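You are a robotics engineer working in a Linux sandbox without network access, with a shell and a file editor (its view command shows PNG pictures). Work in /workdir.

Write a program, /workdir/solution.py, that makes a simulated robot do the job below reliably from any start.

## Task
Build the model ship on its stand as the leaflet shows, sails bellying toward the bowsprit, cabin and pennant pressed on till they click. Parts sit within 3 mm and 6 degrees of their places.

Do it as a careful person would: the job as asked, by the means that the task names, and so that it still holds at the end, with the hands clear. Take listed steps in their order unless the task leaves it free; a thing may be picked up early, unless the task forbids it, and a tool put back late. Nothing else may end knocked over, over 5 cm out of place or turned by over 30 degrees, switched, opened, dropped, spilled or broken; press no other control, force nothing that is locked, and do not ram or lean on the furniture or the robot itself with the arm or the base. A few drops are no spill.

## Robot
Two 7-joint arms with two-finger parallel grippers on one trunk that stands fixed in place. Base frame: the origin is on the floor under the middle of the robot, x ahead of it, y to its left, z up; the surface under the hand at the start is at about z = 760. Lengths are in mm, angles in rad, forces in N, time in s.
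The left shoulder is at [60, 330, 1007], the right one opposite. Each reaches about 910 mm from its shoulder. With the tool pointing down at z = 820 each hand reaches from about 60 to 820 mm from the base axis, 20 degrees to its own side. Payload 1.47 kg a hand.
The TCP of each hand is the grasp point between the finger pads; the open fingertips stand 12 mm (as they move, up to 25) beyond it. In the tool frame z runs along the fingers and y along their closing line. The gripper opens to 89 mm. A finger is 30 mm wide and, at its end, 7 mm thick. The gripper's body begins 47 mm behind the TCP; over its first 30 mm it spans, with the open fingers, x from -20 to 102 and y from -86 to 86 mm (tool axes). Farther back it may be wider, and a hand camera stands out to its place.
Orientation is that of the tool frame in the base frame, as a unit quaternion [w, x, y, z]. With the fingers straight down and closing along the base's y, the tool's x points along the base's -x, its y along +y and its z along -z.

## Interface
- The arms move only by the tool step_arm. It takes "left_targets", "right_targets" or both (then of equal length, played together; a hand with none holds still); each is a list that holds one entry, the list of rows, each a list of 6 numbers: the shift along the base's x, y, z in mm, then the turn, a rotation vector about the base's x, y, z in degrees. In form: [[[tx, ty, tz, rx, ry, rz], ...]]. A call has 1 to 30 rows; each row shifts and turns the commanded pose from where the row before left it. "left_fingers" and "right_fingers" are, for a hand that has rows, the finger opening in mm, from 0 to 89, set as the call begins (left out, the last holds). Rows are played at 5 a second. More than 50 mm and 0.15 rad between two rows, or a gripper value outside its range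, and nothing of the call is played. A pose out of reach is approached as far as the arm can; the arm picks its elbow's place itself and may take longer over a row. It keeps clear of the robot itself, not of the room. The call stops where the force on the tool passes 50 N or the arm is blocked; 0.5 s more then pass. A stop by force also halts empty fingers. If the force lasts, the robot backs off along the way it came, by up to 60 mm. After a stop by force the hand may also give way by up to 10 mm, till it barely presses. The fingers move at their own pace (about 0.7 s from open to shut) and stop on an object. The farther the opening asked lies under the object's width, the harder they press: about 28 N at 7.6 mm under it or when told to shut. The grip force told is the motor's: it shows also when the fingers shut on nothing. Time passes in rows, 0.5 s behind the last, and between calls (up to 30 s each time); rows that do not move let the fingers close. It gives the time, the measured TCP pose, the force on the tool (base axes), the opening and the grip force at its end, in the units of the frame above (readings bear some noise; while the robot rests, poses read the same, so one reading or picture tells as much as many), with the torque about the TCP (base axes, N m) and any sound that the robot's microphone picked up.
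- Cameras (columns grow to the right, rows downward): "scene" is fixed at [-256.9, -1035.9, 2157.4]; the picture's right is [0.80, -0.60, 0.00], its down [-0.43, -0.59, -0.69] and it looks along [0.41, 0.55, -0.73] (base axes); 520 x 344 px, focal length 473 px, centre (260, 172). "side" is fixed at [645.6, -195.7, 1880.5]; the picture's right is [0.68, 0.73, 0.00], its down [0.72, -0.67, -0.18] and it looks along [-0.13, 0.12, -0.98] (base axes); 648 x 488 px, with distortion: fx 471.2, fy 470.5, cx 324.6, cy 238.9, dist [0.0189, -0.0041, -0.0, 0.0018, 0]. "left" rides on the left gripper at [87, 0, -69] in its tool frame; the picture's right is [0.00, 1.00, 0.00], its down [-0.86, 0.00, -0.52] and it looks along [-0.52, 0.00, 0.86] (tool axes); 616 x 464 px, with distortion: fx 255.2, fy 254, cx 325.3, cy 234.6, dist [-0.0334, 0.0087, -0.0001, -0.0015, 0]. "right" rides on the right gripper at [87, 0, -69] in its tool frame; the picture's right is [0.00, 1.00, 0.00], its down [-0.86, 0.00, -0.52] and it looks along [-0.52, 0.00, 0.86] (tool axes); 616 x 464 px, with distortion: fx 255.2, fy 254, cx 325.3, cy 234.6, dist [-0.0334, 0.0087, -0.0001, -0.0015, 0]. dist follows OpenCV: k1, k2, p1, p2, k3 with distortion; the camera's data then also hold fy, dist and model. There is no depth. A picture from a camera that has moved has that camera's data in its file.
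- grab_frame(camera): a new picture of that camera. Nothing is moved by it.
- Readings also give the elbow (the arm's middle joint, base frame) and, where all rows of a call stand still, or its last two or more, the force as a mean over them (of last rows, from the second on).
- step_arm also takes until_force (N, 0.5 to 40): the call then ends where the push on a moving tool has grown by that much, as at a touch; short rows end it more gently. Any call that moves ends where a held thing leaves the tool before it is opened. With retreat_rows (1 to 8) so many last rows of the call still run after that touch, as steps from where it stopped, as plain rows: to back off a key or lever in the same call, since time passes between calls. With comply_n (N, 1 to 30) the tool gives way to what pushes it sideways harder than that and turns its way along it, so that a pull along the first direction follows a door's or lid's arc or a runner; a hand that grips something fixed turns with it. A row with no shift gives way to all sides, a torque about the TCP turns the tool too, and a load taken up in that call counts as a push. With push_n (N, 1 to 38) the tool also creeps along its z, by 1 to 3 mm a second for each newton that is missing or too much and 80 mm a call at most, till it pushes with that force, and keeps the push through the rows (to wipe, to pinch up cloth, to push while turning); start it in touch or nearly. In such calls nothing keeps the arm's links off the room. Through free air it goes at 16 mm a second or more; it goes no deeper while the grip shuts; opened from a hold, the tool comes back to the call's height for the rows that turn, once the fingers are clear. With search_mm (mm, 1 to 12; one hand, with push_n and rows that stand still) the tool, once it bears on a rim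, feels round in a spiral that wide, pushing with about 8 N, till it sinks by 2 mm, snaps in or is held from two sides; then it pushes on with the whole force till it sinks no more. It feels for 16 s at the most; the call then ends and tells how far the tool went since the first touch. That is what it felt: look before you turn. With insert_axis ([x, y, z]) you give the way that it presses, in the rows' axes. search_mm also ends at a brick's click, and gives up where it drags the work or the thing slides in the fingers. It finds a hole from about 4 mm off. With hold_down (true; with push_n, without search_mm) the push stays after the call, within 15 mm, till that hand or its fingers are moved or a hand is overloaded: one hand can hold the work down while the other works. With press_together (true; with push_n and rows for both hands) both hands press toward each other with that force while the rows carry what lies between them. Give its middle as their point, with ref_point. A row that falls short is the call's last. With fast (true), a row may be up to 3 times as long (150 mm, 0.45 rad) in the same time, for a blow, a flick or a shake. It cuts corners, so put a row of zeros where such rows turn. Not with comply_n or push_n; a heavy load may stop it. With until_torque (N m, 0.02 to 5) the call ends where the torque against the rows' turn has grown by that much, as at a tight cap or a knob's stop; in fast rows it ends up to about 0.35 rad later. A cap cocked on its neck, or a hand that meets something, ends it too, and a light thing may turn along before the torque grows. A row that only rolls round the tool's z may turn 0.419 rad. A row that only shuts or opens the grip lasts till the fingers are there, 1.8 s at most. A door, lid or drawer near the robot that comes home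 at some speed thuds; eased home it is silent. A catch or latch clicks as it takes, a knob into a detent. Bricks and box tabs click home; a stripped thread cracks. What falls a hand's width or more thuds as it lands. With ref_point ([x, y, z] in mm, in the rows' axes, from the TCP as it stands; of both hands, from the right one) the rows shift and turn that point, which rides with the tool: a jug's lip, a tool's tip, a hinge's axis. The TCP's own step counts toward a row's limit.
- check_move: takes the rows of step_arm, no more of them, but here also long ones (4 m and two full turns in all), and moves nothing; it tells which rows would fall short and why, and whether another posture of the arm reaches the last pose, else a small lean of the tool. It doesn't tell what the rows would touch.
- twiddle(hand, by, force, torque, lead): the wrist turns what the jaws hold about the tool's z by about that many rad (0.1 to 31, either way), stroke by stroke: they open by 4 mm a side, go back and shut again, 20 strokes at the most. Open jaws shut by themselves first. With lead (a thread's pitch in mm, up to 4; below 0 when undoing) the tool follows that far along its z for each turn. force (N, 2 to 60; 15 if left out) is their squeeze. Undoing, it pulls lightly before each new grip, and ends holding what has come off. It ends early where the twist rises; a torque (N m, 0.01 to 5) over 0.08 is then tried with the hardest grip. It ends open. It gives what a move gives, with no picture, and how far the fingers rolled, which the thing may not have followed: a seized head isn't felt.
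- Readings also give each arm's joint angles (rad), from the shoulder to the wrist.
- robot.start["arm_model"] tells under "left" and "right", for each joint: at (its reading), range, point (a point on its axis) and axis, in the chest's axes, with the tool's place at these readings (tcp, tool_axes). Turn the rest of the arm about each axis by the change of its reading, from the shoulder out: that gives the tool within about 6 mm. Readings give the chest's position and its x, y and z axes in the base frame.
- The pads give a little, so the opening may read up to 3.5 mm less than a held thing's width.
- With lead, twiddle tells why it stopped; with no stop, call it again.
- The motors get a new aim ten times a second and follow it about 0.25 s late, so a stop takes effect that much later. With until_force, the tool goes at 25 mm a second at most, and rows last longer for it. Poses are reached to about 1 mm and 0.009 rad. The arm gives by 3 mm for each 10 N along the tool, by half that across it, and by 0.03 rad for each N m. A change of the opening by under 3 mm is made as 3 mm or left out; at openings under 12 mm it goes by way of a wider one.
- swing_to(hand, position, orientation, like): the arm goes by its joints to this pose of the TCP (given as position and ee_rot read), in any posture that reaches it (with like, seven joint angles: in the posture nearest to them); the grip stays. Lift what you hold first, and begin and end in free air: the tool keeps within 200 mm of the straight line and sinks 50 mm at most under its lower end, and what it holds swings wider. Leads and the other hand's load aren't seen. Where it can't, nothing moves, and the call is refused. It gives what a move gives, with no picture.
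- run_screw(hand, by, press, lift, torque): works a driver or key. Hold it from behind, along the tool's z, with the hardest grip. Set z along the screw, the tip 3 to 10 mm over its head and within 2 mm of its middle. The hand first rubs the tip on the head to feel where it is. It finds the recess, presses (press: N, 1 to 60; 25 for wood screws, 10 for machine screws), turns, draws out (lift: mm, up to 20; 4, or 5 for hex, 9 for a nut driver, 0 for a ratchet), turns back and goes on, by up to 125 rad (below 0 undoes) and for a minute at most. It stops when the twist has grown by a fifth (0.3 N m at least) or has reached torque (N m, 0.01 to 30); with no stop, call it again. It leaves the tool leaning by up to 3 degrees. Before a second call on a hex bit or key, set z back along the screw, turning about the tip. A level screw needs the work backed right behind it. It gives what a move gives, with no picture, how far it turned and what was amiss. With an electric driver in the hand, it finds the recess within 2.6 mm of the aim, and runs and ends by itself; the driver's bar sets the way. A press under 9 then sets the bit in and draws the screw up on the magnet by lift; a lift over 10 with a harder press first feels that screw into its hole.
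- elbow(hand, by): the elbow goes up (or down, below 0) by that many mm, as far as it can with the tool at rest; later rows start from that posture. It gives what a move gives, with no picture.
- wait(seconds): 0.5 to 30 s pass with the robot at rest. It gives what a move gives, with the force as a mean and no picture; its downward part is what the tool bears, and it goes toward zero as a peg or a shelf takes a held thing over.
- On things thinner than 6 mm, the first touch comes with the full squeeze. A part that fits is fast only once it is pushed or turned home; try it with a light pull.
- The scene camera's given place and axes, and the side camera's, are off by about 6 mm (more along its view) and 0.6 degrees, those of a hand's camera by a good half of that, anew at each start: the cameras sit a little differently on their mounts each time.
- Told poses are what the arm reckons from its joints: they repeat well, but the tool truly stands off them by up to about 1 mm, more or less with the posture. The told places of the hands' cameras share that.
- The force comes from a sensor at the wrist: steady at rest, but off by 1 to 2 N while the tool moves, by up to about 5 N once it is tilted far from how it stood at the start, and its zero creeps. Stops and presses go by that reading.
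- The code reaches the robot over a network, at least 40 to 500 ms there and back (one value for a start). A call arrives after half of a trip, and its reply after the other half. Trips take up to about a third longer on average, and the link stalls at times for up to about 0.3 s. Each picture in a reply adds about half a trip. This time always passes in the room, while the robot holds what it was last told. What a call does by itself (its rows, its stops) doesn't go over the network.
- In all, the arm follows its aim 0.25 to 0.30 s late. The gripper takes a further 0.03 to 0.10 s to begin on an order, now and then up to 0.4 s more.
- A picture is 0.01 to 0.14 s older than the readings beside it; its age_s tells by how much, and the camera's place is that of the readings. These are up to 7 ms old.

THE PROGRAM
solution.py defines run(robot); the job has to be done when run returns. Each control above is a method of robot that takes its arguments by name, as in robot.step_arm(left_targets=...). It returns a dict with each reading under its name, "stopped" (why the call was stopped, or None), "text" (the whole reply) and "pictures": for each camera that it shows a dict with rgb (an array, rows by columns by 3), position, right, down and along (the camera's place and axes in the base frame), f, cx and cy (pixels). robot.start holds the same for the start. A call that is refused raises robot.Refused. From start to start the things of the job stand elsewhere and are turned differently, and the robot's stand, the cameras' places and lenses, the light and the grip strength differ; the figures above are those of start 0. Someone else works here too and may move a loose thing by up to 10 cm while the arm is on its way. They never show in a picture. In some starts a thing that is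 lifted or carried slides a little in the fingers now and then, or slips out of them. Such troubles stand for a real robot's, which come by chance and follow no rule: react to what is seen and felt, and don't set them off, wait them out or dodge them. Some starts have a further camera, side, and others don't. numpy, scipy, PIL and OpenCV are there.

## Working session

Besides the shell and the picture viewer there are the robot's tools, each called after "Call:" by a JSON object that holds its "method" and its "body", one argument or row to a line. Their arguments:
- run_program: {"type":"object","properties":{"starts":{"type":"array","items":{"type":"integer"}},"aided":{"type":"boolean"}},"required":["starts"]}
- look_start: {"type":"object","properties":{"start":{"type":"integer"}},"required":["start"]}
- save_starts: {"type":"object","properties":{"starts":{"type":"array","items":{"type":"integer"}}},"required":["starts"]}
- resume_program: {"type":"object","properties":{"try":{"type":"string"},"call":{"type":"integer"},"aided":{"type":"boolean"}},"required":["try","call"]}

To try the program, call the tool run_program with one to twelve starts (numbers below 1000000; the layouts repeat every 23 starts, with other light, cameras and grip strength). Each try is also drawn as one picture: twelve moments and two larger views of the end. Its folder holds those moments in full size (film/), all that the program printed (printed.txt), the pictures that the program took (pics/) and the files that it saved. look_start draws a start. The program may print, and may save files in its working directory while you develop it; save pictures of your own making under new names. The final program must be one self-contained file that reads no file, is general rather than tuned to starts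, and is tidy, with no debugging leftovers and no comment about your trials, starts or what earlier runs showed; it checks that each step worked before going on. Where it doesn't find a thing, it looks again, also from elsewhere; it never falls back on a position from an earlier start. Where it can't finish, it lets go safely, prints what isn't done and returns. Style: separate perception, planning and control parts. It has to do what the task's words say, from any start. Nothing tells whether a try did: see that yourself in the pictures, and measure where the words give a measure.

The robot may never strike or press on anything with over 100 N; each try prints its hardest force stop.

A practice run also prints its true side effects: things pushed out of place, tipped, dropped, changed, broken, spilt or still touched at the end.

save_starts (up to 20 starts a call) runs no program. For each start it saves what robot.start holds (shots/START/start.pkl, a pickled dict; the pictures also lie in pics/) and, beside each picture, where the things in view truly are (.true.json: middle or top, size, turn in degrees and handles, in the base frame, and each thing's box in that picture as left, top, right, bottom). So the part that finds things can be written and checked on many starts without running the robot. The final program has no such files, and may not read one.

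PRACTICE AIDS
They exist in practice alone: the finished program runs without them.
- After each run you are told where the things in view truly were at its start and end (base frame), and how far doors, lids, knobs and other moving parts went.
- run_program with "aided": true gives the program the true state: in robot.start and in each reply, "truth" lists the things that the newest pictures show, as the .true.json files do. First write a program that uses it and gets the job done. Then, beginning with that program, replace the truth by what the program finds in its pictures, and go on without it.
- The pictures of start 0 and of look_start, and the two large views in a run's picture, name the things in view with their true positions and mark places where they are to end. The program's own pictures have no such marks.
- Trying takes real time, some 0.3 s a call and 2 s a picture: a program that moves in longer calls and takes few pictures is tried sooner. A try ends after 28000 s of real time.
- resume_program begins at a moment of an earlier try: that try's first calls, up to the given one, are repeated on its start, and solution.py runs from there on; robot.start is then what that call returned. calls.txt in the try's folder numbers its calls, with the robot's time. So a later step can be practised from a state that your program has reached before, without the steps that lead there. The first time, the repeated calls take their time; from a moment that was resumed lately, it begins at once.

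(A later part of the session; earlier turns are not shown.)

```bash
cd /workdir && ls && wc -l src/*.py && cat src/f_job.py
```

```text
__pycache__
build.sh
calib_sift.py
data.py
dev_base.py
dev_tail.py
dv.py
e1.py
e2.py
e3.py
e9.py
ed.py
exp1.py
hook.py
kin.py
label.py
label0.py
lg.sh
lib.py
m1.py
mkres.py
mkscene.py
mock.py
mount0.pkl
pal.py
pics
res.py
rs.py
runs
shots
solution.py
src
src_013
src_015
start0
t1.py
t10.py
t11.py
t12.py
t13.py
t14.py
t15.py
t16.py
t17.py
t18.py
t19.py
t2.py
t20.py
t21.py
t22.py
t23.py
t24.py
t25.py
t26.py
t27.py
t28.py
t29.py
t3.py
t30.py
t31.py
t32.py
t33.py
t34.py
t35.py
t36.py
t37.py
t38.py
t39.py
t4.py
t40.py
t41.py
t42.py
t43.py
t44.py
t45.py
t46.py
t5.py
t6.py
t7.py
t8.py
t9.py
tr.py
truth.py
tsurvey.py
tune.py
tune2.py
v
vw.py
   224 src/a_geometry.py
   166 src/b_shapes.py
   302 src/c_vision.py
   162 src/c_vision2.py
   378 src/c_vision3.py
   646 src/d_planning.py
   114 src/e_control.py
   551 src/f_job.py
  2543 total


SURVEY = {"left": ((470, 110, 1020), (610, 110, 1000), (610, 340, 1000), (470, 340, 1020)),
          "right": ((470, -130, 1020), (610, -130, 1000), (610, -420, 1000), (470, -420, 1020))}
ASIDE = (420, -380, 1040)
SHUT = 1.2
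DECK_GRIP, ROOF = (28, 0, DECK), (0, 0, SHAPES["cabin"].corners[:, 2].max())
FEELERS = 2.2 * np.array([(x, y, 0) for x, y in ((0, 0), (0, 1), (0, -1), (1, 0), (-1, 0), (1, 1), (-1, -1), (1, -1), (-1, 1))])


class Worker:
    """The skills of the two hands: moving about, looking, taking, putting down and pressing."""

    def __init__(self, robot):
        self.rig, self.scene = Rig(robot), Scene()
        self.planner = Planner(robot.start, self.scene, self.rig)
        self.grasps = {}

    # ---- moving about

    def go(self, hand, joints):
        """Takes an arm to a posture along a free path, in short swings."""
        arm = self.planner.arms[hand]
        entry = self.planner.way_out(hand, joints)
        self.rig.slide(hand, arm.tool_at(self.planner.way_out(hand, self.rig.joints(hand))), 15, near=3)
        for via in self.planner.path(hand, entry):
            start = self.rig.joints(hand)
            hops = int(np.abs((via - start) / ([0.9] * 6 + [2.0])).max()) + 1
            for posture in np.linspace(start, via, hops + 1)[1:]:
                self.hop(hand, posture)
        self.rig.slide(hand, arm.tool_at(joints), 15, near=3)
        self.check_load(hand)

    def hop(self, hand, joints):
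        """Takes an arm straight by its joints to a posture; in rows along that way if the swing is refused."""
        arm, start = self.planner.arms[hand], self.rig.joints(hand)
        try:
            self.rig.swing(hand, arm.tool_at(joints), joints)
        except Refusal:
            for posture in np.linspace(start, joints, int(np.abs(joints - start) @ LEVERS / 200) + 2)[1:]:
                self.rig.slide(hand, arm.tool_at(posture), 15)

    def go_to(self, hand, tool, like):
        """Takes a hand to a pose, in a posture like the given one."""
        self.go(hand, self.planner.arms[hand].solve(tool, like, rounds=10, ease=0)[0][0])

    def park(self, hand):
        joints = self.planner.parking(hand)
        if np.abs(joints - self.rig.joints(hand)).max() > 0.2:
            self.go(hand, joints)

    def open_wide(self, hand):
        """Opens empty fingers out of the camera's view, if there is room."""
        wide = Body(gripper(OPEN), self.rig.tool(hand))
        if self.rig.opening(hand) < OPEN - 2 and clearance([wide], self.planner.surroundings(hand), 5) >= 5:
            self.rig.fingers(hand, OPEN)

    def check_load(self, hand):
        name = self.scene.load(hand)
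        if name and self.rig.opening(hand) < SHUT:
            self.scene.lose(name, carry(self.rig.tool(hand), self.scene.middle(name)))
            raise Setback(f"the {name} slipped out of the hand")

    def free_hands(self):
        return [hand for hand in HANDS if not self.scene.load(hand)]

    # ---- looking

    def survey(self):
        """Looks over the table with both hands, learns their cameras, and finds the things."""
        views = []
        self.rig.line("right", shift(*ASIDE) @ DOWN, 45)
        for hand in HANDS:
            own = []
            for place in SURVEY[hand]:
                self.rig.line(hand, shift(*place) @ DOWN, 45)
                own.append(self.rig.view(hand))
            self.rig.aims[hand] = self.rig.tool(hand)
            self.rig.cameras[hand].balance(own)
            calibrate_on_fingers(self.rig.cameras[hand], own)
            views += own
        for name in self.scene.survey(views):
            with suppress(Setback):
                self.find(name)

    def glances(self, hand, aside=40):
        """Views from beside where a hand is, as far as there is room, and last one from there."""
        here, views = self.rig.aims[hand], []
        for tool in (here @ shift(y=aside), here @ shift(y=-aside), here @ shift(x=aside), backed(here, aside)):
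            if len(views) < 2 and self.planner.can_slide(hand, tool, 10):
                self.rig.slide(hand, tool)
                views.append(self.rig.view(hand))
        self.rig.slide(hand, here)
        return views + [self.rig.view(hand)]

    def look_at(self, point, distance, count):
        """Views of a point from different sides, by the free hand that is nearer to it."""
        views = []
        for hand in sorted(self.free_hands(), key=lambda hand: -SIDES[hand] * point[1])[:1]:
            if not self.scene.load(OTHER[hand]):
                self.park(OTHER[hand])
            for _ in range(count):
                self.open_wide(hand)
                joints = self.planner.vantage(hand, point, distance, views)
                if joints is not None:
                    self.go(hand, joints)
                    views.append(self.rig.view(hand))
        return views

    def spot(self, name, views, region):
        """Searches views for a part, and looks closely at the best guess unless it is sure. Tells whether it is found."""
        guess = self.scene.sight(name, views, region)
        if not guess.body or self.scene.accept(name, guess, SURE):
            return bool(guess.body)
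        middle = carry(guess.body.pose, guess.body.shape.centre)
        views = self.look_at(middle, 150 + guess.body.shape.radius, 4)
        with self.scene.supposing({name: guess.body.pose}):
            sighting = self.scene.sight(name, views)
        return self.scene.accept(name, sighting)

    def find(self, name):
        """Looks for a part round where it was and, failing that, all over the table."""
        x, y, _ = self.scene.middle(name)
        place = np.array([np.clip(x, self.scene.front + 30, self.scene.back), y, BOARD + 20])
        views = self.look_at(place, 290, 3)
        if self.spot(name, views, around(place, 220)):
            return
        middle = (self.scene.front + self.scene.back) / 2
        for y in self.scene.centre + np.arange(-540, 541, 180):
            views += self.look_at(np.array([middle, y, BOARD]), 300, 2)
        if not self.spot(name, views, WHOLE_TABLE):
            raise Setback(f"the {name} is nowhere to be seen")

    def find_ship(self):
        """Looks at the ship from several sides; gives the views."""
        ship = self.scene.ship()
        views = self.look_at(carry(ship.pose, ship.shape.centre), 290, 3)
        if not self.scene.locate_ship(views):
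            raise Setback("the ship is not where it was")
        return views

    # ---- taking and putting down

    def approach(self, option, tool):
        """Brings a hand near the pose from which it grips; gives its views from there."""
        self.rig.fingers(option.hand, option.grasp.opening)
        self.go_to(option.hand, backed(tool, BACK_OFF), option.joints)
        self.open_wide(option.hand)
        return self.glances(option.hand)

    def take(self, name, option):
        """Takes a part, from where it lies or from the other hand, unless a close look calls for a new plan."""
        hand, grasp, giver = option.hand, option.grasp, self.scene.parts[name].hand

        def part_pose():
            pose = self.scene.parts[name].pose
            return self.rig.tool(giver) @ pose if giver else pose

        planned = part_pose() @ grasp.pose
        self.planner.tried.append(planned)
        views = self.approach(option, planned)
        if giver:
            self.check_load(giver)
            self.scene.track(name, views)
        elif self.scene.locate(name, views):
            self.scene.review(name, views)
        else:
            self.scene.lose(name)
            raise Setback(f"the {name} is not where it was")
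        pose = part_pose()
        if not close(planned, pose @ grasp.pose, 12, 15):
            self.planner.tried.pop()
            return
        if clearance(grasp.approach(pose), self.planner.surroundings(hand, name), 1) < 0:
            return
        self.grip(name, hand, grasp, pose @ grasp.pose)
        self.scene.parts[name] = Body(SHAPES[name], inverse(self.rig.tool(hand)) @ pose, hand)
        self.grasps[hand] = replace(grasp, width=self.rig.opening(hand))
        if giver:
            self.let_go(giver, self.grasps[giver])
        else:
            self.rig.slide(hand, raised(pose @ grasp.pose, LIFT), 8)
        self.check_load(hand)
        self.scene.track(name, [self.rig.view(hand)])

    def grip(self, name, hand, grasp, tool):
        """Feels its way to the tool's pose and shuts the fingers on the part there."""
        self.rig.fingers(hand, grasp.opening)
        self.rig.slide(hand, backed(tool, BACK_OFF))
        arrived = self.rig.touch(hand, tool, 4, 2.5) < 3
        if arrived:
            self.rig.fingers(hand, 0)
        if not arrived or abs(self.rig.opening(hand) - grasp.width) > min(3.5, grasp.width - SHUT):
            self.let_go(hand, grasp)
            raise Setback(f"the fingers did not get hold of the {name}")

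    def let_go(self, hand, grasp):
        """Opens the fingers and draws back as far as the arm can."""
        self.rig.fingers(hand, grasp.opening)
        with suppress(Setback):
            self.rig.slide(hand, backed(self.rig.tool(hand), BACK_OFF), 10)

    def release(self, name):
        """Leaves a held part where it is."""
        hand, pose = self.scene.parts[name].hand, self.scene.parts[name].pose
        self.rig.slide(hand, self.rig.tool(hand))
        self.scene.parts[name] = Body(SHAPES[name], self.rig.tool(hand) @ pose)
        self.let_go(hand, self.grasps[hand])

    def holding(self, name):
        part = self.scene.parts[name]
        return Option(part.hand, replace(self.grasps[part.hand], pose=inverse(part.pose)), self.rig.joints(part.hand), 0.0)

    def set_down(self, name, option, pose):
        """Sets a held part down at a pose, and looks how it has come to lie."""
        hand = option.hand
        self.go_to(hand, raised(pose, HOVER) @ option.grasp.pose, option.joints)
        self.scene.track(name, [self.rig.view(hand)])
        tool = pose @ inverse(self.scene.parts[name].pose)
        self.rig.slide(hand, raised(tool, 12))
        self.rig.touch(hand, raised(tool, -10), 6 if name == "stand" else 2.5, 1.0)
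        self.release(name)
        self.open_wide(hand)
        if not self.scene.locate(name, self.glances(hand)):
            self.scene.lose(name)
            raise Setback(f"the {name} is not where it was put")

    # ---- fitting and pressing

    def over_seat(self, name, height):
        """The tool's pose that has a held part so high over its seat."""
        return raised(self.scene.seat(name), height) @ inverse(self.scene.parts[name].pose)

    def line_up(self, name, option):
        """Brings a held part just over its seat, unless a close look calls for a new plan."""
        hand, depth = option.hand, DEPTHS[name]
        for last in (False, True):
            planned = self.over_seat(name, depth + HOVER)
            self.go_to(hand, planned, option.joints)
            views = self.glances(hand, 55 if name == "hull" else 35)
            self.scene.track(name, views[-1:])
            if self.scene.locate_ship(views) or last:
                break
            self.park(hand)
            self.find_ship()
            self.park(OTHER[hand])
        self.scene.align(name, views)
        if not close(planned, self.over_seat(name, depth + HOVER), 12, 10):
            return False
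        self.rig.slide(hand, self.over_seat(name, depth + 8))
        views[-1] = self.rig.view(hand)
        if not self.scene.track(name, views[-1:]):
            self.scene.align(name, views)
        return close(self.rig.aims[hand], self.over_seat(name, depth + 8), 12, 10)

    def lower(self, hand, seated, force):
        """Lowers a hand till it meets something; tells how high it then is over a pose."""
        self.rig.touch(hand, raised(seated, -6), force, 0.8)
        return self.rig.tool(hand)[2, 3] - seated[2, 3]

    def insert(self, name):
        """Lowers a held part onto its seat, feeling round for it if need be; tells whether it went in.

        A camera tells least along its line of sight. So if the part meets the rim higher or lower than expected,
        it is taken to be that much farther or nearer. The small pennant is taken to be as far from the camera as
        it was gripped, and is first set on the rim on purpose.
        """
        part, depth, beside, doubt = self.scene.parts[name], DEPTHS[name], 0, 3
        hand, eye = part.hand, self.rig.cameras[part.hand].seat[:3, 3]
        ray = unit(part.pose[:3, 3] - eye)
        sight = self.over_seat(name, 0)[:3, :3] @ ray
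        if name == "pennant":
            part.pose = shift(*ray * (ray @ (inverse(self.grasps[hand].pose) - part.pose)[:3, 3])) @ part.pose
            beside, doubt = 4.5, 7
        for index, offset in enumerate([beside * unit(np.cross(sight, Z)), *FEELERS]):
            seated = shift(*offset) @ self.over_seat(name, 0)
            self.rig.slide(hand, raised(seated, depth + 5))
            height = self.lower(hand, seated, 4)
            if (index or not beside) and (abs(height) < 2.5 or abs(height := self.lower(hand, seated, 7)) < depth / 2):
                return True
            self.rig.slide(hand, raised(seated, max(height, depth) + 5), 8)
            if not index:
                part.pose = shift(*ray / sight[2] * np.clip(depth - height, -doubt, doubt)) @ part.pose
        self.rig.slide(hand, self.over_seat(name, depth + HOVER), 10)
        return False

    def straighten(self, name, push=0):
        """Grips a part that sits loosely in its place and sets it right. With a push it then presses till there
        is a click. Gives the hand that did it."""
        options = self.planner.mountings(name, self.scene.parts[name].pose, grasps_of(name), self.free_hands())
        if not options:
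            raise Setback(f"there is no way to get at the {name}")
        hand, grasp = options[0].hand, options[0].grasp
        self.park(OTHER[hand])
        views = self.approach(options[0], self.scene.parts[name].pose @ grasp.pose)
        self.scene.locate_ship(views)
        self.scene.judge(name, views)
        self.grip(name, hand, grasp, self.scene.parts[name].pose @ grasp.pose)
        seated, free = self.scene.seat(name) @ grasp.pose, self.rig.force(hand)
        self.rig.line(hand, raised(seated, 1), 1.0, until_force=6.0)
        if push:
            self.rig.press(hand, push, seated[2, 3] - 7, free, 1.0)
        else:
            self.rig.touch(hand, raised(seated, -4), 3, 1.0)
        self.rig.slide(hand, self.rig.tool(hand))
        self.let_go(hand, grasp)
        self.scene.move(name, self.scene.seat(name))
        return hand

    def poke(self, hand, name, point):
        """Sets a hand's shut fingertips on a point of a part; gives the force that it read before."""
        options = self.planner.pokings(hand, name, point)
        if not options:
            raise Setback(f"there is no way to press on the {name}")
        tool = self.scene.parts[name].pose @ options[0].grasp.pose
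        self.rig.fingers(hand, 0)
        self.go_to(hand, raised(tool, 30), options[0].joints)
        self.rig.slide(hand, raised(tool, 5), 10)
        free = self.rig.force(hand)
        if self.rig.touch(hand, raised(tool, -8), 2.5, 1.0) < 1.5:
            raise Setback(f"the fingertips did not meet the {name}")
        return free

    def press_cabin(self, force):
        """Presses on the cabin's roof till it clicks, while the right hand holds the hull down on its stand.
        Gives the hand that pressed."""
        self.park("right")
        frees = {"left": self.poke("left", "cabin", ROOF), "right": self.poke("right", "hull", DECK_GRIP)}
        starts = {hand: self.rig.tool(hand) for hand in HANDS}
        for hand, push, stride in (("right", 0.55 * force, 2.5), ("left", force, 1.5)):
            self.rig.press(hand, push, starts[hand][2, 3] - 6, frees[hand], stride)
        for hand in ("left", "right"):
            self.rig.slide(hand, raised(starts[hand], 30), 8)
        self.park("right")
        self.rig.slide("left", backed(self.rig.tool("left"), 40))
        return "left"


# ======================================================================================
# The job
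# ======================================================================================

PATIENCE = 25
# The pushes with which a part that should click is pressed, one after the other.
PUSHES = {"cabin": (32, 36, 40), "pennant": (18, 24, 30)}


class Builder(Worker):
    """Carries out the leaflet's steps, checking each, and takes up again where one went wrong."""

    def __init__(self, robot):
        super().__init__(robot)
        self.clicked, self.presses, self.misses, self.moves, self.mends = set(), Counter(), Counter(), Counter(), Counter()
        self.berth = None

    # ---- getting parts into the right hand

    def lay_aside(self, name):
        """Moves a part to a free spot."""
        for _ in range(4):
            if not self.scene.parts[name].hand:
                picking = self.planner.relay(name, self.berth)
                self.park(OTHER[picking.hand])
                self.take(name, picking)
        if not self.scene.parts[name].hand:
            raise Setback(f"the {name} could not be picked up")
        held = self.holding(name)
        way = self.planner.layby(name, held, self.berth)
        self.park(OTHER[held.hand])
        self.set_down(name, *way)

    def bring(self, name, goal):
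        """Gets a part into a hand that can put it at its goal; gives how that hand does it."""
        for attempt in range(1, 15):
            part = self.scene.parts[name]
            if part.hand:
                held = self.holding(name)
                ways = [(option, end) for end in goals_of(name, goal)
                        for option in self.planner.mountings(name, end, [held.grasp], [held.hand])]
                if ways:
                    option, end = min(ways, key=lambda way: way[0].cost)
                    part.pose = part.pose @ inverse(end) @ goal
                    self.park(OTHER[held.hand])
                    return replace(option, grasp=self.holding(name).grasp)
                meeting = self.planner.handover(name, goal, [held]).meeting
                if meeting and attempt % 6:
                    self.park(OTHER[held.hand])
                    self.go(held.hand, meeting.joints)
                    self.take(name, meeting.taking)
                else:
                    self.lay_aside(name)
            elif covers := self.planner.covers(name):
                self.lay_aside(covers[0])
            elif picking := self.planner.fetching(name, goal).picking:
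                self.park(OTHER[picking.hand])
                self.take(name, picking)
            else:
                self.unblock(name, goal)
        raise Setback(f"the {name} could not be brought")

    def unblock(self, name, goal):
        """For a part that cannot be brought from where it lies: looks again, then moves it or its neighbour."""
        self.find(name)
        if self.planner.fetching(name, goal).picking:
            return
        gaps = {other: gap(self.scene.parts[name], self.scene.parts[other], 80) for other in self.scene.loose(name)}
        if self.planner.pickings(name, 15000) or min(gaps.values(), default=80) >= 80:
            self.lay_aside(name)
        else:
            self.lay_aside(min(gaps, key=gaps.get))

    def clear_for(self, name):
        """With both hands free: moves other parts that are in the ship's way, or that it would block."""
        if len(self.free_hands()) == 2:
            for other in dict.fromkeys(self.planner.intruders(self.berth) + self.planner.cornered(self.berth)):
                if other != name and self.moves[other] < 2:
                    self.moves[other] += 1
                    self.lay_aside(other)

    # ---- the steps

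    def place_stand(self):
        """Sets the stand where both arms can work on it, and clears the room that the ship needs."""
        self.berth = self.planner.berth()
        self.clear_for("stand")
        self.set_down("stand", self.bring("stand", self.berth), self.berth)
        if not close(self.berth, self.scene.parts["stand"].pose, 25, 10) or lean(self.scene.parts["stand"].pose) > 2:
            raise Setback("the stand does not stand as it was put")
        self.scene.built.append("stand")

    def put_on(self, name):
        """Fits a part onto the ship; after a miss with a second look, after two with a new grasp."""
        self.berth = self.scene.parts["stand"].pose
        self.clear_for(name)
        if self.misses[name] % 3 == 2:
            self.misses[name] += 1
            self.lay_aside(name)
            self.inspect()
        option = self.bring(name, self.scene.seat(name))
        hand, clicks = option.hand, self.rig.clicks
        if not self.line_up(name, option) or any(map(self.crooked, self.scene.built)):
            raise Setback(f"the {name} or the ship has shifted")
        if not self.insert(name):
            self.misses[name] += 1
            raise Setback(f"the {name} did not go in")
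        self.scene.built.append(name)
        self.clicked = self.clicked | {name} if self.rig.clicks > clicks else self.clicked - {name}
        self.presses[name] = 0
        self.release(name)
        self.check(name, hand)

    def make_fast(self, name):
        """Presses a part that has not clicked yet. The pennant cannot be turned later, so it is set right first."""
        push, clicks = PUSHES[name][self.presses[name]], self.rig.clicks
        self.presses[name] += 1
        try:
            hand = self.press_cabin(push) if name == "cabin" else self.straighten(name, push)
        finally:
            self.clicked |= {name} if self.rig.clicks > clicks else set()
        self.check(name, hand)

    def crooked(self, name):
        """Whether a built part is a mast that is to be straightened."""
        return name in MAST_HOLES and self.scene.askew(name) > 3 and self.mends[name] < 3

    def check(self, name, hand):
        self.open_wide(hand)
        views = self.glances(hand)
        self.scene.locate_ship(views)
        self.confirm(name, views)

    def confirm(self, name, views):
        """Makes sure that a part sits on its seat, with more views if these leave doubt; if not, it is to be fitted anew."""
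        if self.scene.judge(name, views):
            return
        views = self.look_at(self.scene.middle(name), 200, 3)
        self.scene.locate_ship(views)
        seated = self.scene.judge(name, views)
        if seated is None:
            self.scene.lose(name)
        elif not seated:
            self.scene.unbuild(name)
        if not seated:
            raise Setback(f"the {name} does not sit in its place")

    def inspect(self):
        views = self.find_ship()
        for name in self.scene.built[1:]:
            self.confirm(name, views)

    def advance(self):
        """Does the next thing that is due; tells whether the ship is finished."""
        for name in ORDER:
            if name not in self.scene.parts:
                self.find(name)
            elif name not in self.scene.built:
                self.put_on(name) if name in BASES else self.place_stand()
            elif name in PUSHES and name not in self.clicked and self.presses[name] < len(PUSHES[name]):
                self.make_fast(name)
            elif self.crooked(name):
                self.mends[name] += 1
                self.check(name, self.straighten(name))
            else:
                continue
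            return False
        self.inspect()
        return not any(map(self.crooked, ORDER))

    def recover(self):
        """After a setback: finds out what the hands still hold, and keeps only the part that is due."""
        self.rig.call("wait", seconds=1.0)
        for hand in HANDS:
            with suppress(Setback):
                self.check_load(hand)
        due = next((name for name in ORDER if name not in self.scene.built), None)
        for name in [self.scene.load(hand) for hand in HANDS]:
            if name not in (None, due):
                self.lay_aside(name)

    def finish(self):
        """Puts down what is still held, clears the hands and tells what is not done."""
        for hand in HANDS:
            with suppress(Setback):
                if self.scene.load(hand):
                    self.lay_aside(self.scene.load(hand))
        for hand in HANDS * 2:
            with suppress(Setback):
                self.park(hand)
        undone = [f"the {name} is not fitted" for name in ORDER if name not in self.scene.built]
        undone += [f"the {name} did not click" for name in PUSHES if name in self.scene.built and name not in self.clicked]
        undone += [f"the {name} sits askew" for name in self.scene.built if self.scene.askew(name) > 6]
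        print("Not done: " + "; ".join(undone) + "." if undone else "The ship is built.")

    def build(self):
        self.survey()
        setbacks, troubled = 0, False
        while setbacks < PATIENCE:
            try:
                if troubled:
                    self.recover()
                troubled = False
                if self.advance():
                    break
            except Setback as setback:
                print(f"Setback: {setback}.")
                setbacks, troubled = setbacks + 1, True
        self.finish()


def run(robot):
    Builder(robot).build()
```

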